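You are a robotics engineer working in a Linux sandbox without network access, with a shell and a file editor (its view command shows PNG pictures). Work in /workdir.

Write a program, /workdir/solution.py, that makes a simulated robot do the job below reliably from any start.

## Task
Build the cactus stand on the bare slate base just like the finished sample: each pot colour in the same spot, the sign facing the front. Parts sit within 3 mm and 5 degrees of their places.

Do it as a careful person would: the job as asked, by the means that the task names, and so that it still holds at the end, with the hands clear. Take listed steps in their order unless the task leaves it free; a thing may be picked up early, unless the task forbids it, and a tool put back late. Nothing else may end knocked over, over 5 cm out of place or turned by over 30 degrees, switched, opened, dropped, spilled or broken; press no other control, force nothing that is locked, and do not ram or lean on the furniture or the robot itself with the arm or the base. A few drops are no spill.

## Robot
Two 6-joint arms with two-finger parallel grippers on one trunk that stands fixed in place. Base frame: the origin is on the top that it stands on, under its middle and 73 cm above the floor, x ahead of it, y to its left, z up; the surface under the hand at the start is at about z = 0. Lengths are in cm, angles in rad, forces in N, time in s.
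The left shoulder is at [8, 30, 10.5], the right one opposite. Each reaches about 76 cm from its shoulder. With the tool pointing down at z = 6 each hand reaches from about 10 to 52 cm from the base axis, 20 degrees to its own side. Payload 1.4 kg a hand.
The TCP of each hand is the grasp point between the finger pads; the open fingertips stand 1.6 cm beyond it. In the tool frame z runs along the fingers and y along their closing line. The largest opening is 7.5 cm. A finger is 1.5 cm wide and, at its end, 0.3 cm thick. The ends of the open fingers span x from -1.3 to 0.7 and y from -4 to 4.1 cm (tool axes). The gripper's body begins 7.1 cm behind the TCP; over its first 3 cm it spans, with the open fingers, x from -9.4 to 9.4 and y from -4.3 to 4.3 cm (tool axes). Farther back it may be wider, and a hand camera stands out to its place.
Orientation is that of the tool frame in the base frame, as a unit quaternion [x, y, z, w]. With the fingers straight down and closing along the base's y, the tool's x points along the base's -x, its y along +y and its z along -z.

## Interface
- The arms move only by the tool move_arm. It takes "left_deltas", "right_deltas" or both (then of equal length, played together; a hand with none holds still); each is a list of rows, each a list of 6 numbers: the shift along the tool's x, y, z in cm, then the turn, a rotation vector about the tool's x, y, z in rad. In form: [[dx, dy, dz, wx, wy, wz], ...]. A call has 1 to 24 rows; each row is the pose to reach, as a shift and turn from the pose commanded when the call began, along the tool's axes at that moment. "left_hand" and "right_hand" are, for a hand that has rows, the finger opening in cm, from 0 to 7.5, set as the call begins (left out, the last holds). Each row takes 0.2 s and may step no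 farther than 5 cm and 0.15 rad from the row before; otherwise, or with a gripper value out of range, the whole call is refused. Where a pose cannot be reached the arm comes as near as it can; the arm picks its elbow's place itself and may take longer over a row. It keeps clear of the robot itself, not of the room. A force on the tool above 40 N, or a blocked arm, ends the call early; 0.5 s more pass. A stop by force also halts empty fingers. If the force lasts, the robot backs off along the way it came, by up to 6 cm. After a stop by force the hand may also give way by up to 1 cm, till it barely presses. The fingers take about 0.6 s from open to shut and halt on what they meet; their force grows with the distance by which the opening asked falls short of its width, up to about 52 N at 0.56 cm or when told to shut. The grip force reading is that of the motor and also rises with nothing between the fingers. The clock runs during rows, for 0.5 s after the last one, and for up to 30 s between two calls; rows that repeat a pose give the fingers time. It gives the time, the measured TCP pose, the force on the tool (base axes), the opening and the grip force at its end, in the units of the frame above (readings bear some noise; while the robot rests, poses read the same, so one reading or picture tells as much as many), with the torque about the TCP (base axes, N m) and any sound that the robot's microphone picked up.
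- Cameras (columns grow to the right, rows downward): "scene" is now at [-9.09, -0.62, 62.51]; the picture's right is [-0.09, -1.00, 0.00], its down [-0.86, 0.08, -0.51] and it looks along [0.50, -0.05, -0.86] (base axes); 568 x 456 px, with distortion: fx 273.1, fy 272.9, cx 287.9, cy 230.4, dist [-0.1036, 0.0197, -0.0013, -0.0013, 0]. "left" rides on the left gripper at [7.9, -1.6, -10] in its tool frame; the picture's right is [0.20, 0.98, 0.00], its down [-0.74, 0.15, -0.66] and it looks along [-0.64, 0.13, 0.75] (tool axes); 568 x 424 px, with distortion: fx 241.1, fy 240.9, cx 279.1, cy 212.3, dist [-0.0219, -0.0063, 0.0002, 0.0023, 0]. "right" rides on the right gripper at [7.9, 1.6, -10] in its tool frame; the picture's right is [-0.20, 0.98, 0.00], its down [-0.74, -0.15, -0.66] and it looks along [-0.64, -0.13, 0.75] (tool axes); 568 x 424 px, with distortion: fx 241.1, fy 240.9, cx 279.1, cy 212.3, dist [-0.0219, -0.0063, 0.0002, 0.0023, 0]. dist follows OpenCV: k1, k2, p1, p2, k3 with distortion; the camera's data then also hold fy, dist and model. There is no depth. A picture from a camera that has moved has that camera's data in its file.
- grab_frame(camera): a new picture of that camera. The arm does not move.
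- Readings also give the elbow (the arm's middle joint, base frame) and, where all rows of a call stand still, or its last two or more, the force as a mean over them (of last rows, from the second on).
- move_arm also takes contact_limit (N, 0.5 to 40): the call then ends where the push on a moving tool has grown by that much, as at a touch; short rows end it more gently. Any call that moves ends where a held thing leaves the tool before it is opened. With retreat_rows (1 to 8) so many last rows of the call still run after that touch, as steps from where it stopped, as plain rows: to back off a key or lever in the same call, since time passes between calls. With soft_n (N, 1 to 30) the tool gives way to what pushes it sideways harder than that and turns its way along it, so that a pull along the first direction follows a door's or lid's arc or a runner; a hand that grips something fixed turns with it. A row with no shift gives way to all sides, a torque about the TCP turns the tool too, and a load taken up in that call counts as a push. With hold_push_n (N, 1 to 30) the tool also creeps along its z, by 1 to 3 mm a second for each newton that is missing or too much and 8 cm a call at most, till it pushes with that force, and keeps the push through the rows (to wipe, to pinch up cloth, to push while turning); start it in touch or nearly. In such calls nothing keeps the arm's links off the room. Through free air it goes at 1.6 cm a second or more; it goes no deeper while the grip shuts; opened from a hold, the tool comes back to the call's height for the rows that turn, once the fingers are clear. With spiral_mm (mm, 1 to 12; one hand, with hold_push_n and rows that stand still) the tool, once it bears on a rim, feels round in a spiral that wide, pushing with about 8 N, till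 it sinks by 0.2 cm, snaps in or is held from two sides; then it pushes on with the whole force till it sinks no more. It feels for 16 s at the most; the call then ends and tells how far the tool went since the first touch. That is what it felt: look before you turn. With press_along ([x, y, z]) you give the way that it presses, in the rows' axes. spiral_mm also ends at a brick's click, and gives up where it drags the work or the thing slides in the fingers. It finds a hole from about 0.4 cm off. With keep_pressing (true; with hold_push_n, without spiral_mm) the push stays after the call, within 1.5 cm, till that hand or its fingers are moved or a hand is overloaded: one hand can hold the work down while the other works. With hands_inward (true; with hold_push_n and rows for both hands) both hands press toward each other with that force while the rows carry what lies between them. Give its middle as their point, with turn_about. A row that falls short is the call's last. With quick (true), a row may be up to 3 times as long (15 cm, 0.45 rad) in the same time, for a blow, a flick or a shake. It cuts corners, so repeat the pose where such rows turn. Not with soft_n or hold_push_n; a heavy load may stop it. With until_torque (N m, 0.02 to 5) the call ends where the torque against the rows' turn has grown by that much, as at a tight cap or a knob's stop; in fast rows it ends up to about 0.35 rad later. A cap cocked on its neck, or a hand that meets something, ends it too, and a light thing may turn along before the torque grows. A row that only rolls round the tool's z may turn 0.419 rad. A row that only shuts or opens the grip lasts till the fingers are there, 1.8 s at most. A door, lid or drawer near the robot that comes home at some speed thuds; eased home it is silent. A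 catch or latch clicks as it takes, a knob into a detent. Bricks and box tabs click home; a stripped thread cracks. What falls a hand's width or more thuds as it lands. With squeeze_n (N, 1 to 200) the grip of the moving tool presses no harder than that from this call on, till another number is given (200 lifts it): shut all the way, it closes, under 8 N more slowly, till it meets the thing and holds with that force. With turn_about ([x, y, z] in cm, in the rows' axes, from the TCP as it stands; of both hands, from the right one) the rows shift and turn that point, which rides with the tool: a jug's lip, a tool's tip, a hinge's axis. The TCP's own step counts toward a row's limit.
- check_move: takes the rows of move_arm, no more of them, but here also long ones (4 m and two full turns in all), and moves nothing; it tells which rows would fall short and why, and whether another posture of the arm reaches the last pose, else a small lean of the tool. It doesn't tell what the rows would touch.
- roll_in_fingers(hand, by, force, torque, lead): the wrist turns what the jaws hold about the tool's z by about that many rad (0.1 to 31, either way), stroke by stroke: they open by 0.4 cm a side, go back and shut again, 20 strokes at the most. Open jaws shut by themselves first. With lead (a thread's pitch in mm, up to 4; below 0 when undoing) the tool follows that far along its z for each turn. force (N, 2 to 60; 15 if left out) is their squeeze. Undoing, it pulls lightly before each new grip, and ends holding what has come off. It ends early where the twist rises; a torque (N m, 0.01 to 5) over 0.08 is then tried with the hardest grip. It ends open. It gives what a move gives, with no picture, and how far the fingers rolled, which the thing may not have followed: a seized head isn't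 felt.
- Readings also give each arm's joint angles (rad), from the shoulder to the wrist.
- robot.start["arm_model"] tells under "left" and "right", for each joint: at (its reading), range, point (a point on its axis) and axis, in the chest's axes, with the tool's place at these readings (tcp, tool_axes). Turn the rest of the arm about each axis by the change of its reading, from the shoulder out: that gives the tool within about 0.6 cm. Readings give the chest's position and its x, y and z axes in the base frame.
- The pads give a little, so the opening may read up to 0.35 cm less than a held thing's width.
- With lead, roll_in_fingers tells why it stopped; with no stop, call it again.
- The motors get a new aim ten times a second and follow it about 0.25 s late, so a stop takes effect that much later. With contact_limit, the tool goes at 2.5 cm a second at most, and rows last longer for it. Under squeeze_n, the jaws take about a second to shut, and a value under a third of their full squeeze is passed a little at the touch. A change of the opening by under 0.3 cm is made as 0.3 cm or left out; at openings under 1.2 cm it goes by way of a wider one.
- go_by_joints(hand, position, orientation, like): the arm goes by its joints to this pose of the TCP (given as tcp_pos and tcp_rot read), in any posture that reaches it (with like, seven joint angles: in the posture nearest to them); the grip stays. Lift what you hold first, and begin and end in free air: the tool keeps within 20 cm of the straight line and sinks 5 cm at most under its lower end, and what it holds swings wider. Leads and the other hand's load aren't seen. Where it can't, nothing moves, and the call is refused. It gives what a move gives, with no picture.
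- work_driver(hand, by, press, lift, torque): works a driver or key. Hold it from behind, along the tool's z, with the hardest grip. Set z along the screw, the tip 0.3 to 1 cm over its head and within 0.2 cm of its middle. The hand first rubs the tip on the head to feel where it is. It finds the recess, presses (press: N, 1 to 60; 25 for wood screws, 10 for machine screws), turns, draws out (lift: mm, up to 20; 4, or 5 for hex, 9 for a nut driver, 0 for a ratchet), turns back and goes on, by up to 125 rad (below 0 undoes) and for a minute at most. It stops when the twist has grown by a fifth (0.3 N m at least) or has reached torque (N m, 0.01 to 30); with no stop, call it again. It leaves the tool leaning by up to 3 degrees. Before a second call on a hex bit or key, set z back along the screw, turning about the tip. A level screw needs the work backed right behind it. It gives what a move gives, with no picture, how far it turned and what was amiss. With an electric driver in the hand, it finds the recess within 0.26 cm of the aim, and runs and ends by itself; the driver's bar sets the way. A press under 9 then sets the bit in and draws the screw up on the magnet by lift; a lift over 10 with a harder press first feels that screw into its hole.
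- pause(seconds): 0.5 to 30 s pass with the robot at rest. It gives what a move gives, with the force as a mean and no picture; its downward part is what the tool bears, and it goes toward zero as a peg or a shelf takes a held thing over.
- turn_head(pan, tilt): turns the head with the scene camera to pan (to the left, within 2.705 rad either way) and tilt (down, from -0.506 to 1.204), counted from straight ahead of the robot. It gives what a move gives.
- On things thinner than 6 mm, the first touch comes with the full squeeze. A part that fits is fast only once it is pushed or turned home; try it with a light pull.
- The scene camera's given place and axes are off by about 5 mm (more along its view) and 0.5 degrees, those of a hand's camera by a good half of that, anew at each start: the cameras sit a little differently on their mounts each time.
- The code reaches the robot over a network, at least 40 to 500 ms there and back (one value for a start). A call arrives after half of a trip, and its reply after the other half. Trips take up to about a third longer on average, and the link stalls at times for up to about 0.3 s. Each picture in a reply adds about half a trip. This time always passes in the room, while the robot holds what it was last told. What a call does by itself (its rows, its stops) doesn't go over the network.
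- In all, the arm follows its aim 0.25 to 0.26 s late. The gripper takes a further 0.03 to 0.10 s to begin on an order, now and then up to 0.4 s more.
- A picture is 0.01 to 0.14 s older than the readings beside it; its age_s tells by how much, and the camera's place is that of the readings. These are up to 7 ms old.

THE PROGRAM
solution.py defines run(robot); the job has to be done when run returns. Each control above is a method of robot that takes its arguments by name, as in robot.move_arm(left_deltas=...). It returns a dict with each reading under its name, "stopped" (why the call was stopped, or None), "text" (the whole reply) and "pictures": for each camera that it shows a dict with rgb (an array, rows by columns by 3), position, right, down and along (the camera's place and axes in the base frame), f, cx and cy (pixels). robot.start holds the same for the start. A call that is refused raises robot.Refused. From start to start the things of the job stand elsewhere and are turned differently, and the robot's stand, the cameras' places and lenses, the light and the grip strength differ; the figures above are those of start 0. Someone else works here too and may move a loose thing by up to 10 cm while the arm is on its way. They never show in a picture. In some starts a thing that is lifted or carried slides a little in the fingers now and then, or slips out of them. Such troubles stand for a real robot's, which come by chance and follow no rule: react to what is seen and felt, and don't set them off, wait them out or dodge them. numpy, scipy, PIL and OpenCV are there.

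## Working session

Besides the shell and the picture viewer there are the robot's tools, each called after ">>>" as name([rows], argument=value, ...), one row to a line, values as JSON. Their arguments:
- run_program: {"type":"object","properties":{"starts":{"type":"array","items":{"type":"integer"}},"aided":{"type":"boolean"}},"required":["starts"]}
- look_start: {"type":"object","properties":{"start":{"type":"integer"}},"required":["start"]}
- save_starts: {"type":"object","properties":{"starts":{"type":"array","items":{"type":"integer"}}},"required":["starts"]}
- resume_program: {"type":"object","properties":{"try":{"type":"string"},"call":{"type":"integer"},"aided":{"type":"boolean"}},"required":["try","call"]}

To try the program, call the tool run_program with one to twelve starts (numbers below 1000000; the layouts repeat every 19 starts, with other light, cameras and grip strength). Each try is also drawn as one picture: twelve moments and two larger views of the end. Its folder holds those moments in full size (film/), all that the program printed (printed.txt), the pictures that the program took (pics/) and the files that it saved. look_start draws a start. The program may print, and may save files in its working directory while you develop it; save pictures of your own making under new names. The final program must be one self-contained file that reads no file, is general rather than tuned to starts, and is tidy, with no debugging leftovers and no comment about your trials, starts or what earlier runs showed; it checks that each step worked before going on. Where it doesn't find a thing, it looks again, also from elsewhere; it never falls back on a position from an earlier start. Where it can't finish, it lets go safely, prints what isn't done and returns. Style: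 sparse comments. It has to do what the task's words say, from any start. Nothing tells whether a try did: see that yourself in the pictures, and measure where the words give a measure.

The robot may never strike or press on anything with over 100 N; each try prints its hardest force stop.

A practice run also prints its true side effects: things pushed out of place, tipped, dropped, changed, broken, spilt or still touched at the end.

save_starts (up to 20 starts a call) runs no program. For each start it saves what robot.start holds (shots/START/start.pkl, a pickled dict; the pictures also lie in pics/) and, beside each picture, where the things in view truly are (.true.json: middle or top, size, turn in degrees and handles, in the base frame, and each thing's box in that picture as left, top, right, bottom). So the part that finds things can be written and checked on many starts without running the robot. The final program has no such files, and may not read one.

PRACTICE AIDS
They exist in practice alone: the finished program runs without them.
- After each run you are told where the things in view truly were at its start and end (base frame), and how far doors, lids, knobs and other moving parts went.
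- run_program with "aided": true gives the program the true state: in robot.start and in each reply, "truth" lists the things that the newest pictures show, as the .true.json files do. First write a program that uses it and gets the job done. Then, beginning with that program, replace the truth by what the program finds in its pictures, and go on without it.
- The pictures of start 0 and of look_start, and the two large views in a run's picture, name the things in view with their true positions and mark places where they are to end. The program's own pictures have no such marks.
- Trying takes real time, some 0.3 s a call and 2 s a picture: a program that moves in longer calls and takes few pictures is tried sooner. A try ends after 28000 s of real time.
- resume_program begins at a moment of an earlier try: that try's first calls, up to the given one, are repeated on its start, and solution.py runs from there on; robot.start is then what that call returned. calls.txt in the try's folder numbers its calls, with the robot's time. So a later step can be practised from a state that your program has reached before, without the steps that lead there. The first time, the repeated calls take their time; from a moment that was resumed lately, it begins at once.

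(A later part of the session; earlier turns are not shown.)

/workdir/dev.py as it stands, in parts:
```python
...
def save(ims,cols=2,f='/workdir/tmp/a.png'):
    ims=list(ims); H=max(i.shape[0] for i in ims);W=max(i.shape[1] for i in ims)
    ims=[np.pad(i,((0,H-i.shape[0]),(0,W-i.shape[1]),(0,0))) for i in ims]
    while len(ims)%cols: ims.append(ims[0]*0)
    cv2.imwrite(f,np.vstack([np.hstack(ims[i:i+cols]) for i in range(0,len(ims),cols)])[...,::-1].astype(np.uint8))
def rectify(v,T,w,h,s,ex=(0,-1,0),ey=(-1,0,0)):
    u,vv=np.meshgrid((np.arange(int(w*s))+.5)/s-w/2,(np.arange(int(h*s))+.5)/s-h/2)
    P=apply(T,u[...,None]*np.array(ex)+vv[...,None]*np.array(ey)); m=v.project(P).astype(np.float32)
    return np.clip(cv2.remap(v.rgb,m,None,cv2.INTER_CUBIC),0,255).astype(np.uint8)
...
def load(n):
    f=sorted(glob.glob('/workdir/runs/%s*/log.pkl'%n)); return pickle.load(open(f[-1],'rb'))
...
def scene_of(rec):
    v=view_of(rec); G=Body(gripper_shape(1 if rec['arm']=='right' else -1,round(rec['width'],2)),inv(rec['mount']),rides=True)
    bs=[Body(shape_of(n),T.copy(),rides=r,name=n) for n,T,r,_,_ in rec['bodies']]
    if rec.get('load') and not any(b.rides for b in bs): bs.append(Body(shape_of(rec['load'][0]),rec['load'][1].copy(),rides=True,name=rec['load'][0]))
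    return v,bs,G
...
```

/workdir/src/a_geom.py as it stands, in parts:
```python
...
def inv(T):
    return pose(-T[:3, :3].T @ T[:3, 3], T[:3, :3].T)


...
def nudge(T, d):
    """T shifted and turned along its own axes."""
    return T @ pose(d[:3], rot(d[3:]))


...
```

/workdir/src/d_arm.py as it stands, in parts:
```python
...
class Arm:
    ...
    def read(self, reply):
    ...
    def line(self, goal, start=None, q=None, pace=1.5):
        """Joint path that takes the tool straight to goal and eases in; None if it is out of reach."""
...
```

```bash
cd /workdir && cat src/k_job.py dev.py sh.py
```

```text
# ---------------------------------------------------------------- taking and placing

class Kind:
    """How a kind of part is held and put in place."""

    def __init__(self, shape, across, width, opening, tip, leans, depth, entry, take, put, squeeze):
        self.shape, self.across, self.width, self.opening, self.tip = shape, across, width, opening, np.array(tip)
        self.leans, self.depth, self.entry, self.squeeze = leans, depth, np.array(entry, float), squeeze
        self.take, self.put = take, put

    def grasps(self):
        """Poses of the tool in the part's frame, each with a cost."""
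        for rank, lean in enumerate(np.array(self.leans) * DEG):
            for yaw in (0,) if self.across == 1 else (np.pi / 2, -np.pi / 2):
                axes = tool_axes(yaw, lean)
                yield 0.3 * rank, pose(self.tip + 0.55 * abs(np.sin(lean)) * EZ - 1.6 * axes[:, 2], axes)

    def held(self, loose=1.0):
        """How well its pose in the fingers is known: tightly along their closing line."""
        axis = np.arange(3) == self.across
        return spread(np.where(axis, 0.04, 0.12 * loose), np.where(axis, 1.5 * loose, 0.7))


KINDS = {
    PANEL: Kind(PANEL, 1, 0.4, 2.4, (0.6, 0, 3.4), (20, 27, 13, 34, 41), TONGUE, (SLOT_X, 0, -TONGUE),
                (0.25, 0.1, 0.25, 1.2, 1.5, 1.2), (0.05, 0.04, 0.15, 1.2, 0.7, 0.4), 200),
    BOARD: Kind(BOARD, 0, 3.0, 4.6, (0, 0, 0.14), (14, 20, 7, 26, 0, 33, -8, 40, 47), TAB, (0, 0, 0),
                (0.2, 0.3, 0.06, 1.5, 1.0, 2.0), (0.05, 0.04, 0.15, 0.7, 1.2, 0.35), 200),
    SIGN: Kind(SIGN, 0, 0.4, 2.0, (0, 0, 1.1), (20, 26, 14, 32, 38), FORK + NOTCH, (0, 0, 0),
               (0.1, 0.25, 0.15, 1.2, 1.2, 1.2), (0.05, 0.04, 0.15, 0.7, 1.2, 0.35), 200),
    POT: Kind(POT, 1, 2.0, 3.8, (0, 0, 0.95), (24, 19, 29, 14), POCKET, (0, 0, 0),
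              (0.1, 0.12, 0.12, 1.5, 1.5, 6), (0.06, 0.06, 0.12, 1.5, 1.5, 6), 20),
}


def backed(T, span):
    """The tool's pose drawn back and up by span."""
    return shifted(T, span * unit(EZ - T[:3, 2]))


class Job(Bench):
    def __init__(self, robot):
        super().__init__(robot)
        self.built = {}

    @property
    def base(self):
        return self.things["base"]

    def seat(self, place):
        """Where the part for this place belongs, by the parts that bear it."""
        what, *at = place
        if what == "panel":
            return nudge(self.base.T, [0, at[0] * SLOT_Y, BASE_TOP, 0, 0, 0])
        if what == "pot":
            board = self.built["board", at[0]].T
            side = at[1] * np.sign(board[:3, 1] @ self.base.T[:3, 1])
            return pose(apply(board, (0, side * POCKET_Y, BOARD_TOP - POCKET)), self.base.T[:3, :3])
        x, z, up = (STEP_X[at[0]], STEP_Z[at[0]], TAB) if what == "board" else \
            (POST_X, POST_Z - FORK - NOTCH, FORK + NOTCH)
        left, right = (apply(self.built["panel", side].T, (x, 0, z + up)) for side in (1, -1))
        upright = self.base.T[:3, 2]
        ahead = unit(np.cross(left - right, upright))
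        return pose((left + right) / 2 - up * upright, frame(ahead, np.cross(upright, ahead), upright))

    def stance(self, arm, goal, kind, lift, skip):
        """Cost of working at this pose, up to lift above it; None if it can't be done."""
        q, cost, worst = None, 0, 9
        for rise in (0, lift):
            q, off = arm.solve(shifted(goal, rise * EZ), q)
            if off > 0.05:
                return None
            spare = np.minimum(q - arm.limits[:, 0], arm.limits[:, 1] - q)
            cost += 1.5 * (np.maximum(0, 1 - spare / 0.15) ** 2).sum() + 2 * max(0, 1 - q[2] / 0.8)
            worst = min(worst, clearance(arm, q, self.obstacles(*skip), kind.opening, floor=-2))
        return None if worst < 0.15 else cost + 4 * max(0, 1 - worst / 1.2) ** 2

    def plans(self, part, place):
        """Ways to bring a part to a place, the best first: (cost, arm, grasp, turn at the part, turn at the place)."""
        kind, seat, found = KINDS[part.shape], self.seat(place), []
        for arm, (cost, grasp) in itertools.product(self.arms, kind.grasps()):
            def best(T, turns, lift, price):
                costs = [(self.stance(arm, T @ flat_pose(0, 0, turn) @ grasp, kind, lift, [part]), turn)
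                         for turn in turns]
                return min([(c + price * abs(wrap(turn)), turn) for c, turn in costs if c is not None], default=None)

            if part.shape is POT:
                away = part.T[:3, 3] - arm.points[0]
                part.T = flat_pose(*part.T[:2, 3], np.arctan2(away[1], away[0]), part.T[2, 3])
                put = best(seat, np.array([0, 15, -15, 30, -30]) * DEG, kind.depth + 0.6, 1.0)
                take = put and best(part.T, np.arange(-120, 121, 20) * DEG, 1.0, 0.5)
            else:
                put = best(seat, [0], kind.depth + 0.6, 0)
                take = put and best(part.T, [0, np.pi] if part.shape is BOARD else [0], kind.depth + 0.4, 0)
            if take:
                at = part.T @ flat_pose(0, 0, take[1])
                found.append((cost + put[0] + take[0] + (0 if arm in self.calibrated else 0.5), arm, grasp, at, put[1]))
        return sorted(found, key=lambda plan: plan[0])

    def watch_part(self, arm, part, doubt):
        """Finds a loose part near where it should be; doubt is 1 for a first look."""
        view = arm.picture()
        before, others = part.T.copy(), [arm.fingers()] + [b for b in self.things.values() if b is not part]
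        turn = 0.01 if part.shape is POT else 0.3 + 3 * doubt
        tilt = 0.1 if part.shape is POT else 0.5
        lean = 0.5 + 1.5 * doubt if part.shape is PANEL else tilt
        info = spread([0.1 + 0.6 * doubt, 0.1 + 0.6 * doubt, 0.1 + 0.15 * doubt], [lean, tilt, turn])
        need = 0.4 if KINDS[part.shape].width < 1 else 0.55
        score = search(view, [part], others, info, False, need + 0.25, 6 if doubt > 0.5 else 1, 40 if doubt > 0.5 else 14)
        note("part " + part.name, arm, view, [part], score=score, d=gap(before, part.T) * [1, 1, 1, 57, 57, 57], n=part.shown)  #DEBUG
        part.info = None
        if score < need:
            part.T = before
        return score >= need

    def take(self, arm, part, grasp):
        kind = KINDS[part.shape]
        for span, doubt in ((7.0, 1.0), (2.5, 0.15)):
            self.travel(arm, arm.solve(backed(part.T @ grasp, span))[0], 1.5 * doubt + 0.3, kind.opening)
            if not self.watch_part(arm, part, doubt):
                raise Trouble(f"the {part.name} isn't where it was")
        tip = pose(apply(part.T, kind.tip), part.T[:3, :3])
        arm.glide(backed(part.T @ grasp, 0.4), 0.8)
        arm.settle(backed(part.T @ grasp, 0.3), tip, np.array(kind.take) * [1, 1, 3, 1, 1, 1], 4)
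        self.watch_part(arm, part, 0.05)
        arm.settle(part.T @ grasp, tip, kind.take)
        within = inv(arm.tool) @ part.T
        arm.grip(0, squeeze_n=kind.squeeze)
        note("grip", arm, w=arm.width, e=gap(inv(grasp), within) * [1, 1, 1, 57, 57, 57], f=arm.force)  #DEBUG
        if not -0.38 < arm.width - kind.width < 0.2:
            arm.grip(kind.opening)
            arm.glide(backed(arm.tool, 2.5))
            raise Trouble(f"the {part.name} wasn't gripped")
        closing = within[:3, kind.across] * np.sign(within[1, kind.across])
        tip = apply(within, kind.tip)
        within = pose(tip * [1, 0, 1], rot(np.cross(closing, EY))) @ pose(-tip) @ within
        del self.things[part.name]
        arm.load = Body(part.shape, inv(arm.mount) @ within, rides=True, name=part.name)
        arm.glide(shifted(arm.tool, (1.5 if part.shape is PANEL else 1.0) * EZ), 0.5)
        self.watch_load(arm, arm.picture())

    def watch_load(self, arm, view):
        load, kind = arm.load, KINDS[arm.load.shape]
        before, others = load.T.copy(), [arm.fingers()] + list(self.things.values())
        edge_on = kind.width < 1
        score = search(view, [load], others, kind.held(0.1 if edge_on else 1), False, 0.75, 0)
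        if score < 0.75 and not edge_on:
            load.T = before.copy()
            score = search(view, [load], others, kind.held(5), False, 0.75, 5, 40)
        note("load", arm, view, [load], score=score, d=gap(before, load.T) * [1, 1, 1, 57, 57, 57], n=load.shown, w=arm.width)  #DEBUG
        load.info = None
        if score < 0.4:
            load.T = before
        return score >= 0.4

    def frame_parts(self):
        return [self.base] + [b for b in self.built.values() if b.shape is not POT]

    def find_stand(self, view, hiders, doubt):
        """Moves the view to where it must be to show the stand so."""
        told, parts = view.T.copy(), self.frame_parts()
        others = hiders + [b for b in self.things.values() if b not in parts]
        info = spread(0.12 + 0.4 * doubt, 0.3 + 0.7 * doubt)
        score = search(view, parts, others, info, True, 0.75, 5, 32 if doubt > 0.5 else 14)
        if score > 0.55:
            for b in parts[1:]:
                b.info = spread(0.02, [0.6 if b.shape is PANEL else 0.1, 0.1, 0.15]) if b.shape is not BOARD else \
                    spread([0.03, 0.05, 0.02], 0.2)
            fit(view, parts, others, info, (4, 3, 2), told)
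            for b in parts:
                b.info = None
        self.score = score  #DEBUG
        return score > 0.55

    def watch_stand(self, arm, doubt, view=None):
        """Finds the stand, and the part in the hand, in one picture."""
        view = view or arm.picture()
        if arm.load:
            self.watch_load(arm, view)
        told, before = arm.tool @ arm.mount, self.base.T
        view.T = told.copy()
        found = self.find_stand(view, [arm.fingers()] + [arm.load] * bool(arm.load), doubt)
        if found:
            shift = told @ inv(view.T)
            for b in [self.base, *self.built.values()]:
                b.T = shift @ b.T
        view.T = told
        note("stand", arm, view, self.frame_parts(), score=self.score, d=gap(before, self.base.T) * [1, 1, 1, 57, 57, 57], sd=np.sqrt(np.diag(view.cov))[:3],  #DEBUG
             lean=[gap(self.base.T, b.T)[3] / DEG for b in self.frame_parts() if b.shape is PANEL])  #DEBUG
        return found

    def held(self, arm):
        return Body(arm.load.shape, arm.tool @ arm.mount @ arm.load.T, name=arm.load.name)

    def watch_aside(self, arm):
        """The other hand's camera finds the part that this one sees only edge-on."""
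        helper, part = self.other(arm), self.held(arm)
        view, before = helper.picture(), part.T.copy()
        hiders = [helper.fingers(), arm.as_body()]
        if not self.find_stand(view, hiders + [part], 1.0):
            return False
        others = hiders + list(self.things.values())
        score = search(view, [part], others, KINDS[part.shape].held(3), False, 0.75, 4)
        note("aside", helper, view, [part] + self.frame_parts(), score=score, s2=self.score, d=gap(before, part.T) * [1, 1, 1, 57, 57, 57], sd=np.sqrt(np.diag(part.cov))[:3], n=part.shown)  #DEBUG
        if score > 0.55:
            arm.load.T = inv(arm.tool @ arm.mount) @ part.T
        return score > 0.55

    def put(self, arm, place, turn):
        load, helper = arm.load, self.other(arm)
        kind = KINDS[load.shape]
        aside = kind.width < 1

        def seat(rise=0.0):
            return self.seat(place) @ flat_pose(0, 0, turn, rise)

        def goal(rise):
            return seat(rise) @ inv(arm.mount @ load.T)

        def entry(rise):
            return seat(rise) @ pose(kind.entry)

        def error():
            return arm.error(goal(0), entry(0))

        def look(doubt=0.1):
            view = arm.picture()
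            found = self.watch_stand(arm, doubt, view)
            if found and aside and self.watch_aside(arm):
                self.watch_load(arm, view)
            return found

        def above(rise):
            """The pose from which the shoulder alone brings the part down onto its rim."""
            q = arm.solve(goal(kind.depth), arm.q)[0]
            _, axes, points = arm.chain(q)
            q[1] += rise / np.cross(axes[1], entry(0)[:3, 3] - points[1])[2]
            return arm.tool_at(q)

        def sink(by):
            _, axes, points = arm.chain(arm.q)
            return -by / np.cross(axes[1], entry(0)[:3, 3] - points[1])[2] * np.eye(6)[1]

        self.travel(arm, arm.solve(goal(kind.depth + 1.5))[0])
        if not self.watch_stand(arm, 1.0):
            raise Trouble("the stand isn't where it was")
        if aside:
            q = self.vantage(helper, [self.held(arm), self.base], (24, 30, 36))
            self.travel(helper, q, 2.5, 7.5, alone=False)
            self.watch_aside(arm)
        for attempt in range(4):
            arm.glide(above(0.3), 0.7)
            for _ in range(3):
                look()
                if arm.settle(above(0.2), entry(kind.depth), np.array(kind.put) * 1.3, 0) < 1:
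                    break
                arm.settle(above(0.2), entry(kind.depth), kind.put)
            for push in (0.3, 0.3, 0.3):
                friction = arm.friction.copy()
                arm.step(sink(-error()[2] - kind.depth + push if push == 0 else 0.45))
                arm.friction = friction
                note("down", arm, e=error() * [1, 1, 1, 57, 57, 57], f=arm.force, off=(arm.aim - arm.motor) * 1000)  #DEBUG
                if -error()[2] < kind.depth - 0.3:
                    break
            look()
            note("rim", arm, e=error() * [1, 1, 1, 57, 57, 57])  #DEBUG
            if -error()[2] < kind.depth - 0.2:
                for rise in (kind.depth * 0.3, -0.2):
                    arm.follow(arm.line(goal(rise), pace=0.3))
                    note("down", arm, want=rise, e=error() * [1, 1, 1, 57, 57, 57], f=arm.force)  #DEBUG
                look()
                note("in", arm, e=error() * [1, 1, 1, 57, 57, 57])  #DEBUG
                if -error()[2] < 0.15:
                    break
        else:
            raise Trouble(f"the {load.name} doesn't go in")
        part = Body(load.shape, seat(), name=load.name)
        arm.grip(kind.width + 1.2)
        arm.load = None
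        self.things[part.name] = self.built[place] = part
        arm.glide(backed(arm.tool, 1.0), 0.5)
        self.travel(arm, arm.solve(backed(arm.tool, 3.0), arm.q)[0], 0.3)
        self.watch_stand(arm, 0.3)

    def bring(self, parts, place):
        plans = [(plan, part) for part in parts for plan in self.plans(part, place)[:1]]
        if not plans:
            raise Trouble(f"no way to bring a part to {place}")
        (cost, arm, grasp, at, turn), part = min(plans, key=lambda p: p[0][0])
        note(f"plan {place} {part.name}", arm, cost=cost, lean=np.arccos(-grasp[2, 2]) / DEG, turn=turn / DEG)  #DEBUG
        if arm not in self.calibrated:
            self.calibrate(arm)
        part.T = at
        self.take(arm, part, grasp)
        self.put(arm, place, turn)
import pickle,glob,sys,os,time
for f in sorted(glob.glob('/workdir/src/[a-z]_*.py')): exec(compile(open(f).read(),f,'exec'))
np.set_printoptions(precision=3,suppress=True,linewidth=200)
def draw(view,bodies,others=(),sc=3,box=None,rot180=True,dots=True,gamma=0.8):
    im=cv2.resize((255*(view.rgb/255)**gamma).astype(np.uint8),None,fx=sc,fy=sc,interpolation=cv2.INTER_CUBIC)
    allb=list(bodies)+list(others); pts=[]
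    for b in bodies:
        e=outline(view,b,allb)
        if not len(e['P']): continue
        d,st=edge_offsets(*edge_strength(view,b,e,2),1.5); pts.append(e['uv'])
        for uv,dd,s in zip(e['uv'],d,st):
            c=(0,255,0) if (abs(dd)<0.9 and s>2.5) else (255,0,0)
            if dots: cv2.circle(im,tuple(np.round(((uv+.5)*sc-.5)*8).astype(int)),8,c,-1,cv2.LINE_AA,3)
    if box=='auto' and pts:
        p=np.vstack(pts); lo=np.maximum(p.min(0)-12,0); hi=p.max(0)+12; im=im[int(lo[1]*sc):int(hi[1]*sc),int(lo[0]*sc):int(hi[0]*sc)]
    if rot180: im=im[::-1,::-1]
    if box is not None and box!='auto': im=im[int(box[1]*sc):int(box[3]*sc),int(box[0]*sc):int(box[2]*sc)]
    return np.ascontiguousarray(im)
def save(ims,cols=2,f='/workdir/tmp/a.png'):
    ims=list(ims); H=max(i.shape[0] for i in ims);W=max(i.shape[1] for i in ims)
    ims=[np.pad(i,((0,H-i.shape[0]),(0,W-i.shape[1]),(0,0))) for i in ims]
    while len(ims)%cols: ims.append(ims[0]*0)
    cv2.imwrite(f,np.vstack([np.hstack(ims[i:i+cols]) for i in range(0,len(ims),cols)])[...,::-1].astype(np.uint8))
def rectify(v,T,w,h,s,ex=(0,-1,0),ey=(-1,0,0)):
    u,vv=np.meshgrid((np.arange(int(w*s))+.5)/s-w/2,(np.arange(int(h*s))+.5)/s-h/2)
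    P=apply(T,u[...,None]*np.array(ex)+vv[...,None]*np.array(ey)); m=v.project(P).astype(np.float32)
    return np.clip(cv2.remap(v.rgb,m,None,cv2.INTER_CUBIC),0,255).astype(np.uint8)
from scipy.optimize import least_squares
def refit(build,par,obs,names=None,iters=3,reach=3,fixed=(),prior=None,verbose=True):
    """build(par,item)->shape ; obs: list of dict(view,body,others,key(pose group),dof mask,item)"""
    keys=[k for k in par if k not in fixed]
    groups=list(dict.fromkeys(o['key'] for o in obs)); mask={o['key']:np.array(o.get('dof',[1]*6),bool) for o in obs}
    for it in range(iters):
        data=[]
        for o in obs:
            b=o['body']; b.shape=build(par,o.get('item')); v=o['view']
            e=outline(v,b,[b]+list(o.get('others',())))
            if not len(e['P']): continue
            d,st=edge_offsets(*edge_strength(v,b,e,reach),0.6*reach+.3); ok=st>3
            w=(st**2/(st**2+64)*np.minimum(e['size']/3,1.5)*np.where(e['kind']==CREASE,.5,1))**.5
            data.append((o,e['ids'][ok],(e['uv']+d[:,None]*e['n'])[ok],e['n'][ok],w[ok],b.in_camera(v)))
        def res(x):
            p=dict(par); p.update(zip(keys,x)); cache={}; out=[]
            for o,ids,tg,n,w,C in data:
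                k=o.get('item')
                if k not in cache:
                    sh=build(p,k,False); cache[k]=np.array([l[0] for l in sh.lines]),np.array([l[1] for l in sh.lines])
                A,B=cache[k]; i=ids[:,0].astype(int); P=A[i]+ids[:,1:]*(B[i]-A[i])
                g=len(keys)+6*groups.index(o['key'])
                out.append(((o['view'].pixels(apply(nudge(C,x[g:g+6]*mask[o['key']]),P))-tg)*n).sum(1)*w)
            out.append((x[:len(keys)]-[par[k] for k in keys])*3); out.append(x[len(keys):]*0.1)
            return np.concatenate(out)
        x0=np.r_[[par[k] for k in keys],np.zeros(6*len(groups))]
        r=least_squares(res,x0,loss='cauchy',f_scale=0.5,max_nfev=12)
        par.update(zip(keys,r.x)); done=set()
        for o in obs:
            g=len(keys)+6*groups.index(o['key'])
            if id(o['body']) not in done: o['body'].T=nudge(o['body'].T,r.x[g:g+6]*mask[o['key']]); done.add(id(o['body']))
            o['body'].shape=build(par,o.get('item'))
    sd=np.sqrt(np.diag(np.linalg.inv(r.jac.T@r.jac)))*0.5
    if verbose: print('n',len(r.fun),'mad',np.median(np.abs(r.fun)).round(3),' '.join(f'{k}={par[k]:.3f}({s:.3f})' for k,s in zip(keys,sd)))
    return par
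def tcp_of(r,h): return pose(r[h+'_tcp_pos'],Rotation.from_quat(r[h+'_tcp_rot']).as_matrix())
def mount(h):
    s=1 if h=='right' else -1
    return pose([7.9,1.64*s,-10.05],Rotation.from_matrix(np.array([[-.203*s,.979,0],[-.7395,-.153*s,-.656],[-.642,-.133*s,.755]]).T).as_matrix())
def view_of(rec):
    v=View.__new__(View); v.rgb=rec['rgb'].astype(np.float32); v.h,v.w=v.rgb.shape[:2]; v.f,v.c,v.dist,v.told,T=rec['cam']; v.T=T.copy(); return v
def load(n):
    f=sorted(glob.glob('/workdir/runs/%s*/log.pkl'%n)); return pickle.load(open(f[-1],'rb'))
def up(rec,s=1):
    im=rec['rgb'][::-1,::-1] if rec['arm'] else rec['rgb']
    return cv2.resize(np.ascontiguousarray(im),None,fx=s,fy=s,interpolation=cv2.INTER_AREA if s<1 else cv2.INTER_CUBIC)
def shape_of(n):
    for k,s in (('base',BASE),('panel',PANEL),('board',BOARD),('sign',SIGN)):
        if n.startswith(k): return s
    return POT
def scene_of(rec):
    v=view_of(rec); G=Body(gripper_shape(1 if rec['arm']=='right' else -1,round(rec['width'],2)),inv(rec['mount']),rides=True)
    bs=[Body(shape_of(n),T.copy(),rides=r,name=n) for n,T,r,_,_ in rec['bodies']]
    if rec.get('load') and not any(b.rides for b in bs): bs.append(Body(shape_of(rec['load'][0]),rec['load'][1].copy(),rides=True,name=rec['load'][0]))
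    return v,bs,G
def show(L,idx,sc=2,cols=2,box='auto',dots=True):
    ims=[]
    for i in idx:
        v,bs,G=scene_of(L[i]); im=draw(v,bs,[G],sc=sc,box=box,dots=dots); cv2.putText(im,str(i),(5,20),0,.7,(255,255,0),2); ims.append(im)
    save(ims,cols)
def show(L,idx,sc=2,cols=2,box='auto',dots=True):
    ims=[]
    for i in idx:
        v,bs,G=scene_of(L[i]); im=draw(v,bs,[G],sc=sc,box=box,dots=dots); cv2.putText(im,str(i),(5,20),0,.7,(255,255,0),2); ims.append(im)
    H=max(i.shape[0] for i in ims); rows=[np.hstack([np.pad(m,((0,H-m.shape[0]),(0,4),(0,0))) for m in ims[k:k+cols]]) for k in range(0,len(ims),cols)]
    W=max(r.shape[1] for r in rows); im=np.vstack([np.pad(r,((0,0),(0,W-r.shape[1]),(0,0))) for r in rows]); s=min(1,1700/W,1400/im.shape[0])
    cv2.imwrite('/workdir/tmp/a.png',cv2.resize(im,None,fx=s,fy=s,interpolation=cv2.INTER_AREA)[...,::-1])
exec(open('/workdir/dev.py').read())
# usage: sh.py run sc cols idx... (negative sc: no dots)
show(load(sys.argv[1]),[int(a) for a in sys.argv[4:]],abs(float(sys.argv[2])),int(sys.argv[3]),dots=float(sys.argv[2])>0)
```

View /workdir/start0/pics/000_scene.png

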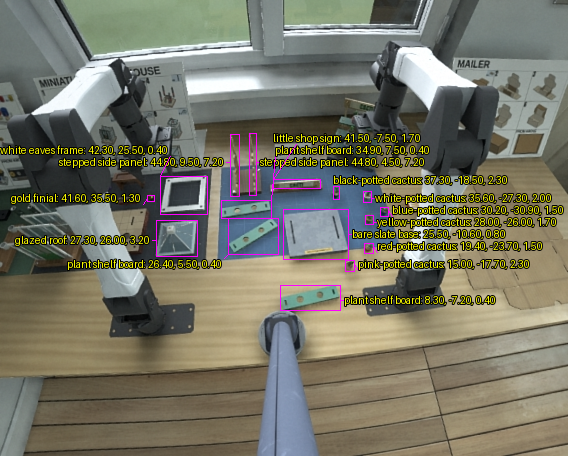

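```bash
cd /workdir && ls runs && sed -n 1,80p runs/012*/log.txt | cut -c1-200 && cat g2.py && python -c "
import json
d=json.load(open('shots/0/pics/000_scene.true.json'))
for t in d['things']: print(t)
print([k for k in d])
"
```

```text
002_start1
003_start0
004_start0
005_start0
006_start0
007_start0
008_start0
008_start5
008_start8
009_start5
010_start0
011_start0
012_start0
0 scene 
1 calibrate l score=0.99 misfits=[0.29]
2 calibrate l score=0.98 misfits=[1.93,1.67]
3 calibrate l score=0.99 misfits=[2.4,1.95,1.21]
4 calibrate l score=0.95 misfits=[2.77,2.31,2.08,2.64]
5 calibrate l score=0.84 misfits=[2.54,2.77,2.41,2.64,1.86]
6 calibrate l score=0.92 misfits=[2.45,2.72,2.42,2.63,2.2,0.99]
7 calibrate l score=0.92 misfits=[2.28,3.1,2.25,2.6,2.63,1.05,2.15]
8 calibrate l score=0.91 misfits=[2.1,3.24,2.64,2.46,2.5,1.2,1.9,1.94]
9 calibrate r score=1. misfits=[0.13]
10 calibrate r score=0.99 misfits=[1.99,1.8]
11 calibrate r score=1. misfits=[2.17,3.,2.31]
12 calibrate r score=1. misfits=[1.99,4.14,3.03,1.83]
13 calibrate r score=0.93 misfits=[1.76,4.65,3.88,2.49,2.96]
14 calibrate r score=0.91 misfits=[2.21,4.02,4.18,2.51,3.44,2.21]
15 calibrate r score=0.89 misfits=[1.97,4.21,4.04,2.48,3.56,2.41,2.02]
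16 calibrate r score=0.91 misfits=[1.93,4.48,3.85,2.02,3.52,2.93,2.31,2.39]
17 plan ('panel', 1) panel 1 l cost=0. lean=20. turn=0.
18 part panel 1 l score=0.55 d=[-0.11,0.18,-0.11,0.19,0.01,-0.31] n=327.
19 part panel 1 l score=0.55 d=[-0.11,-0.02,-0.09,0.24,-0.03,0.24] n=285.
20 settle l k=0. e=[0.03,0.05,-0.13,0.06,0.01,0.13]
21 part panel 1 l score=0.53 d=[0.12,0.01,-0.02,0.01,0.12,-0.01] n=252.
22 settle l k=1. e=[0.12,0.,0.03,-0.31,-0.,0.04]
23 grip l w=0.34 e=[0.12,-0.02,0.03,-0.31,-0.,0.04] f=[-0.8,-1.,-0.2]
24 load l score=0.56 d=[-0.,-0.03,-0.,0.23,-0.02,0.16] n=133. w=0.34
25 load l score=0.6 d=[-0.,0.,-0.,0.02,-0.02,0.09] n=168. w=0.34
26 stand l score=0.98 d=[0.18,0.33,0.04,0.28,0.19,0.15] sd=[0.04,0.03,0.02] lean=[]
27 aside r score=0.48 s2=0.85 d=[0.07,0.,-0.02,0.02,0.56,-0.] sd=[0.03,0.04,0.03] n=250.
28 load l score=0.58 d=[-0.,-0.,-0.,-0.13,-0.02,-0.03] n=168. w=0.34
29 stand l score=0.98 d=[-0.14,-0.12,-0.03,-0.04,0.01,-0.28] sd=[0.03,0.02,0.02] lean=[]
30 aside r score=0.46 s2=0.89 d=[0.17,-0.,-0.34,0.02,0.83,0.11] sd=[0.03,0.04,0.04] n=223.
31 settle l k=0. e=[0.07,-0.29,0.12,-0.22,-0.19,-0.18]
32 settle l k=2. e=[-0.03,-0.02,0.13,0.37,-0.3,-0.01]
33 load l score=0.68 d=[-0.,-0.08,-0.,-0.81,0.01,-0.62] n=172. w=0.34
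34 stand l score=0.97 d=[-0.05,-0.1,0.01,-0.14,0.1,-0.03] sd=[0.03,0.02,0.02] lean=[]
35 aside r score=0.46 s2=0.88 d=[-0.01,-0.,-0.23,-0.,0.81,0.13] sd=[0.03,0.04,0.04] n=217.
36 settle l k=0. e=[-0.07,-0.02,0.12,1.04,-0.2,0.58]
37 settle l k=3. e=[0.,0.03,0.14,1.17,-0.4,0.45]
38 load l score=0.7 d=[-0.,0.01,-0.,0.09,-0.01,0.13] n=169. w=0.34
39 stand l score=0.97 d=[0.01,0.02,-0.01,0.07,-0.05,-0.08] sd=[0.04,0.02,0.02] lean=[]
40 aside r score=0.5 s2=0.89 d=[0.01,-0.,-0.22,-0.,0.76,0.21] sd=[0.03,0.04,0.04] n=217.
41 settle l k=0. e=[0.02,0.03,0.14,1.15,-0.43,0.25]
42 down l e=[0.03,0.04,-1.,1.24,-0.42,0.1] f=[-1.1,3.8,2.9] off=[0.44,25.44,-0.9,-0.54,-0.4,2.48]
43 down l e=[0.03,0.04,-1.,1.24,-0.42,0.1] f=[-0.6,2.4,1.6] off=[0.26,28.97,-0.54,-0.32,-0.24,1.49]
44 down l e=[0.03,0.04,-1.,1.24,-0.42,0.09] f=[-1.9,1.,4.3] off=[-0.28,28.88,-0.21,-0.13,-0.05,0.67]
45 load l score=0.61 d=[0.,-0.01,-0.,-0.07,0.,-0.04] n=148. w=0.34
46 stand l score=0.97 d=[-0.02,0.03,-0.06,0.11,0.04,0.03] sd=[0.03,0.02,0.02] lean=[]
47 aside r score=0.5 s2=0.87 d=[0.01,-0.,-0.15,0.,0.54,0.32] sd=[0.03,0.04,0.04] n=216.
48 rim l e=[0.01,0.09,-1.04,1.42,-0.38,0.16]
49 load l score=0.7 d=[-0.,-0.05,-0.,-0.36,-0.01,-0.52] n=175. w=0.34
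50 stand l score=0.97 d=[-0.01,-0.06,-0.04,-0.1,0.16,0.07] sd=[0.04,0.02,0.02] lean=[]
51 aside r score=0.51 s2=0.9 d=[0.02,0.,0.16,0.05,0.54,-0.04] sd=[0.03,0.04,0.03] n=245.
52 settle l k=0. e=[0.06,-0.03,-0.04,0.6,0.06,0.51]
53 down l e=[0.06,-0.11,-1.17,0.42,0.07,0.4] f=[-0.9,6.4,-0.6] off=[3.57,23.48,-6.01,0.7,4.47,3.39]
54 down l e=[0.06,-0.13,-1.16,0.38,0.11,0.4] f=[-1.8,5.5,0.9] off=[1.8,29.19,-4.78,1.17,1.7,1.78]
55 down l e=[0.06,-0.12,-1.16,0.37,0.17,0.42] f=[-0.9,4.8,2.3] off=[0.38,29.28,-2.95,0.91,-0.12,0.83]
56 load l score=0.64 d=[-0.,-0.02,-0.,-0.14,-0.02,-0.16] n=176. w=0.34
57 stand l score=0.97 d=[0.,0.07,0.02,0.04,-0.,0.02] sd=[0.03,0.02,0.02] lean=[]
58 aside r score=0.53 s2=0.89 d=[0.03,-0.,-0.21,-0.07,0.55,0.11] sd=[0.03,0.04,0.03] n=218.
59 rim l e=[0.06,-0.03,-1.13,0.54,0.2,0.6]
60 load l score=0.65 d=[0.,-0.01,-0.,-0.16,0.01,-0.09] n=176. w=0.34
61 stand l score=0.98 d=[0.03,-0.07,0.05,-0.06,-0.08,-0.1] sd=[0.03,0.02,0.02] lean=[]
62 aside r score=0.54 s2=0.9 d=[0.02,0.,0.13,0.08,0.54,0.08] sd=[0.03,0.04,0.03] n=244.
63 settle l k=0. e=[0.07,-0.08,0.05,0.26,-0.04,0.09]
64 settle l k=5. e=[-0.05,0.02,0.16,0.29,0.16,0.28]
65 load l score=0.68 d=[0.,0.05,0.,0.47,-0.01,0.41] n=174. w=0.34
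66 stand l score=0.98 d=[0.05,0.04,0.01,0.03,-0.06,0.17] sd=[0.03,0.02,0.02] lean=[]
67 aside r score=0.55 s2=0.89 d=[0.03,-0.,-0.18,-0.05,0.54,0.18] sd=[0.03,0.04,0.03] n=218.
68 settle l k=0. e=[-0.01,-0.01,0.18,-0.16,0.11,0.04]
69 down l e=[-0.03,0.02,-1.05,0.02,0.18,0.04] f=[-2.6,6.,1.8] off=[-0.82,27.56,-0.23,-2.49,1.05,-3.44]
70 down l e=[-0.03,0.02,-1.05,0.02,0.18,0.04] f=[-0.4,4.4,2.6] off=[-0.49,29.51,-0.14,-1.49,0.63,-2.06]
71 down l e=[-0.03,0.03,-1.03,0.02,0.18,0.04] f=[-3.1,6.7,2.1] off=[1.83,29.07,-0.11,0.34,0.64,-0.14]
72 load l score=0.69 d=[0.,0.02,-0.,0.21,-0.,0.21] n=173. w=0.34
73 stand l score=0.97 d=[-0.03,0.05,-0.06,0.1,0.08,0.] sd=[0.03,0.02,0.02] lean=[]
74 aside r score=0.5 s2=0.88 d=[0.03,-0.,-0.16,-0.04,0.55,0.23] sd=[0.03,0.04,0.04] n=218.
75 rim l e=[-0.06,0.04,-1.08,-0.09,0.27,-0.17]
76 load l score=0.69 d=[0.,0.,-0.,0.03,0.,-0.] n=173. w=0.34
77 stand l score=0.97 d=[0.01,-0.04,0.05,-0.07,-0.09,-0.03] sd=[0.04,0.02,0.02] lean=[]
78 aside r score=0.5 s2=0.89 d=[0.03,0.,-0.08,0.05,0.48,0.16] sd=[0.03,0.04,0.03] n=250.
79 settle l k=0. e=[0.06,0.03,-0.03,0.01,-0.16,0.36]
from dev import *
WOOD=(178,152,104)
def base(p,item=None,fin=True):
    S=Shape((135,142,152),0.25); S.prism(rectangle((-6.3,6.3),(-7.5,7.5),0),1.6*EZ); S.box((-6.3,6.3),(-7.5,7.5),(0,1.6))
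    S.lines=[l for l in S.lines if max(l[0][2],l[1][2])>1]
    for s in (1,-1): S.loop(rectangle((p['sx0'],p['sx1']),(s*p['sy']-p['sw'],s*p['sy']+p['sw']),1.6),EZ,DARK,True)
    S.loop(rectangle((p['lx0'],p['lx1']),(-p['lw'],p['lw']),1.6),EZ,WARM,True)
    return S.finish() if fin else S
def board(p,item=None,fin=True):
    S=Shape((92,150,122),0.2); S.prism(rectangle((-p['w'],p['w']),(-6.8,6.8),p['zg']),(0.8-p['zg'])*EZ); S.box((-1.5,1.5),(-6.8,6.8),(0,.8))
    for s in (1,-1):
        S.loop(rectangle((-p['sl'],p['sl']),(s*p['sy']-p['sw'],s*p['sy']+p['sw']),.8),EZ,DARK,True)
        c=circle(0,s*p['hy'],.8,p['hr'],24)
        for a,b in zip(c,np.roll(c,-1,0)):
            S.line(a,b,EZ,-np.cross(b-a,EZ),SOLID,0)
    return S.finish() if fin else S
def panel(p,item=None,fin=True):
    S=Shape(WOOD,0.2); e=[-5.5,p['e1'],p['e2'],p['e3']]; o=[(-5.5,0)]
    for k in range(3):
        h=p['h%d'%k]; t=p['t%d'%k]; w=p['tw']; u=h+p['th']; c=p['c']
        o+=[(e[k],h),(t-w,h),(t-w,u-c),(t-w+c,u),(t+w-c,u),(t+w,u-c),(t+w,h),(e[k+1],h)]
        S.box((e[k],5.5),(-.2,.2),(0,h)); S.box((t-w,t+w),(-.2,.2),(h,u-c))
    H=p['H'];f=p['f'];w=p['fw'];d=H-p['fd']
    o+=[(e[3],H),(f-w,H),(f-w,d),(f+w,d),(f+w,H),(5.5,H),(5.5,0)]
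    S.box((e[3],5.5),(-.2,.2),(0,d))
    S.prism([(x,-.2,z) for x,z in o],0.4*EY)
    return S.finish() if fin else S
if __name__=='__main__':
    log=pickle.load(open('runs/004_start0/log.pkl','rb')); log2,_=pickle.load(open('runs/007_start0/log.pkl','rb'))
    G=Body(gripper_shape(1,7.5),nudge(inv(mount('right')),[.09,.19,-.06,0,0,0]),spread(.3,.05),rides=True); fit(View(log2[0]['pic']),[G]); G.info=None
    def start(i,sh,T,log=log,oth=()):
        v=View(log[i]['pic']); b=Body(sh,T.copy())
        seek(v,[b],[G,*oth],spread(.7,3),True,reach=48,rounds=3); fit(v,[b],[G,*oth],spread(1,3)); print(i,b.seen,b.shown,gap(v.told,v.T)*[1,1,1,57,57,57])
        return dict(view=v,body=b,others=[G,*oth],key=i)
    pb=dict(sx0=-3.1,sx1=4,sy=5.8,sw=.23,lx0=-6.1,lx1=-5.2,lw=3.45)
    ob=[start(i,base(pb),flat_pose(25.5,-10.6,2*DEG)) for i in (3,4,5,6)]+[start(0,base(pb),flat_pose(25.5,-10.6,2*DEG),log2)]
    refit(base,pb,ob)
    pd=dict(w=1.5,zg=.4,sl=.65,sy=5.8,sw=.25,hy=2.2,hr=.9)
    od=[start(i,board(pd),flat_pose(26.4,5.5,31*DEG)) for i in (7,8,9)]
    refit(board,pd,od,fixed=('w',))
    pp=dict(e1=-2.35,e2=.85,e3=4,h0=2.1,h1=4.5,h2=6.9,t0=-3.95,t1=-.75,t2=2.4,tw=.58,th=.8,c=.1,H=12.7,f=4.75,fw=.24,fd=1.)
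    op=[start(i,panel(pp),flat_pose(44.8,4.5,0,1.4)) for i in (10,11,12,13)]
    refit(panel,pp,op)
    save([draw(o['view'],[o['body']],[G],box='auto',sc=s) for o,s in [(ob[0],2.5),(od[1],2.8),(op[1],3.5),(op[3],3.5)]])
{'name': 'bare slate base', 'centre': [25.5, -10.6, 0.8], 'size': [15.0, 12.6, 1.6], 'yaw': -88.0, 'tilt': 0, 'foot_top_z': [0.0, 1.6], 'box': [283, 209, 348, 259]}
{'name': 'stepped side panel', 'centre': [44.8, 9.5, 7.2], 'size': [0.4, 11.0, 13.8], 'yaw': -90.0, 'tilt': 0, 'foot_top_z': [0.4, 14.1], 'box': [230, 134, 239, 196]}
{'name': 'stepped side panel', 'centre': [44.8, 4.5, 7.2], 'size': [0.4, 11.0, 13.8], 'yaw': -90.0, 'tilt': 0, 'foot_top_z': [0.4, 14.1], 'box': [249, 133, 256, 195]}
{'name': 'plant shelf board', 'centre': [8.3, -7.2, 0.4], 'size': [13.6, 3.0, 0.8], 'yaw': 98.0, 'tilt': 0, 'foot_top_z': [0.0, 0.8], 'box': [280, 285, 340, 310]}
{'name': 'plant shelf board', 'centre': [26.4, 5.5, 0.4], 'size': [13.6, 3.0, 0.8], 'yaw': -59.0, 'tilt': 0, 'foot_top_z': [0.0, 0.8], 'box': [228, 218, 278, 254]}
{'name': 'plant shelf board', 'centre': [34.9, 7.5, 0.4], 'size': [13.6, 3.0, 0.8], 'yaw': -84.0, 'tilt': 0, 'foot_top_z': [0.0, 0.8], 'box': [221, 200, 271, 218]}
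{'name': 'red-potted cactus', 'centre': [19.4, -23.7, 1.5], 'size': [2.0, 2.0, 3.0], 'yaw': -116.0, 'tilt': 0, 'foot_top_z': [0.0, 3.1], 'box': [364, 243, 373, 253]}
{'name': 'pink-potted cactus', 'centre': [15.0, -17.7, 2.3], 'size': [2.0, 2.0, 4.6], 'yaw': -87.0, 'tilt': 0, 'foot_top_z': [0.0, 4.6], 'box': [345, 260, 354, 271]}
{'name': 'yellow-potted cactus', 'centre': [28.0, -26.0, 1.7], 'size': [2.0, 2.0, 3.4], 'yaw': -133.0, 'tilt': 0, 'foot_top_z': [0.0, 3.5], 'box': [365, 215, 373, 224]}
{'name': 'blue-potted cactus', 'centre': [30.2, -30.9, 1.5], 'size': [2.0, 2.0, 3.0], 'yaw': -61.0, 'tilt': 0, 'foot_top_z': [0.0, 3.1], 'box': [380, 207, 388, 216]}
{'name': 'black-potted cactus', 'centre': [37.3, -18.5, 2.3], 'size': [2.0, 2.0, 4.6], 'yaw': -165.0, 'tilt': 0, 'foot_top_z': [0.0, 4.6], 'box': [333, 186, 339, 199]}
{'name': 'white-potted cactus', 'centre': [35.6, -27.3, 2.0], 'size': [2.0, 2.0, 3.9], 'yaw': -75.0, 'tilt': 0, 'foot_top_z': [0.0, 3.9], 'box': [363, 191, 371, 202]}
{'name': 'little shop sign', 'centre': [41.5, -7.5, 1.7], 'size': [13.6, 0.4, 2.8], 'yaw': -90.0, 'tilt': 0, 'foot_top_z': [0.3, 3.1], 'box': [273, 179, 320, 188]}
{'name': 'white eaves frame', 'centre': [42.3, 25.5, 0.4], 'size': [12.4, 12.4, 0.8], 'yaw': -90.0, 'tilt': 0, 'foot_top_z': [0.0, 0.8], 'box': [160, 176, 207, 214]}
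{'name': 'gold finial', 'centre': [41.6, 35.5, 1.3], 'size': [1.2, 1.2, 2.5], 'yaw': 90.0, 'tilt': 0, 'foot_top_z': [0.0, 2.5], 'box': [147, 195, 154, 201]}
{'name': 'glazed roof', 'centre': [27.3, 26.0, 3.2], 'size': [9.9, 9.9, 6.4], 'yaw': -90.0, 'tilt': 0, 'foot_top_z': [0.0, 6.4], 'box': [156, 220, 197, 256]}
['time_s', 'things']
```

```bash
cd /workdir && cat > t3.py <<'E'
exec(open('/workdir/dev.py').read())
L=load('012')
ims=[]
for i in (27,30,47):
    v,bs,G=scene_of(L[i])
    p=bs[0]
    T=nudge(p.T,[0,-0.2 if (inv(p.T)@v.T)[1,3]<0 else .2,0.5,0,0,0])
    im=rectify(v,T,14,7,70,ex=(1,0,0),ey=(0,0,-1))
    for x in range(-6,7): cv2.line(im,(int((x+7)*70),0),(int((x+7)*70),12),(255,0,0),1); cv2.putText(im,str(x),(int((x+7)*70)-5,28),0,.5,(255,255,0),1)
    for z in range(-3,4): cv2.line(im,(0,int((3.5+.5-z)*70)),(20,int((3.5+.5-z)*70)),(255,0,0),1); cv2.putText(im,str(z),(22,int((3.5+.5-z)*70)+5),0,.5,(255,255,0),1)
    ims.append(im)
save(ims,1)
E
python t3.py
```

```text
(no output)
```

View /workdir/tmp/a.png

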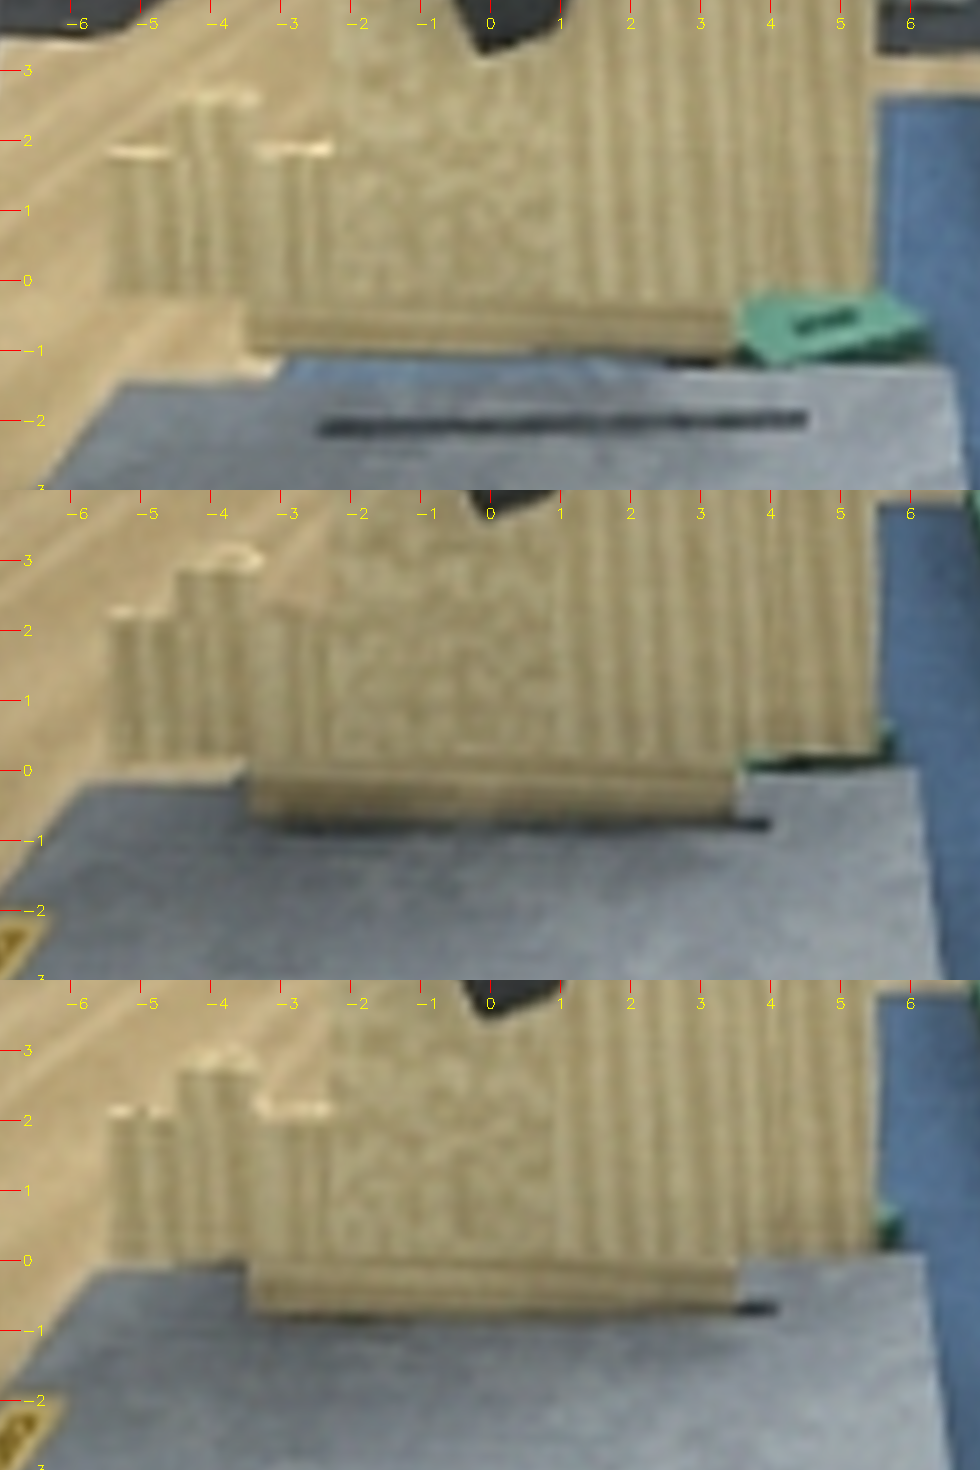

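```bash
cd /workdir && cat > t3.py <<'E'
exec(open('/workdir/dev.py').read())
L=load('012')
ims=[]
for i in (27,47):
    v,bs,G=scene_of(L[i])
    p=bs[0]
    T=nudge(p.T,[0,-0.2 if (inv(p.T)@v.T)[1,3]<0 else .2,6,0,0,0]); s=55
    im=rectify(v,T,14,17,s,ex=(1,0,0),ey=(0,0,-1))
    for x in range(-6,7): cv2.line(im,(int((x+7)*s),0),(int((x+7)*s),12),(255,0,0),1); cv2.putText(im,str(x),(int((x+7)*s)-5,28),0,.5,(255,255,0),1)
    for z in range(-2,15): cv2.line(im,(0,int((8.5+6-z)*s)),(20,int((8.5+6-z)*s)),(255,0,0),1); cv2.line(im,(14*s-60,int((8.5+6-z)*s)),(14*s,int((8.5+6-z)*s)),(255,0,0),1); cv2.putText(im,str(z),(22,int((8.5+6-z)*s)+5),0,.5,(255,255,0),1)
    ims.append(im); print((inv(p.T)@v.T)[:3,3])
save(ims,2)
E
python t3.py
```

```text
[  5.256 -29.843  12.486]
[  4.612 -30.215  12.469]
```

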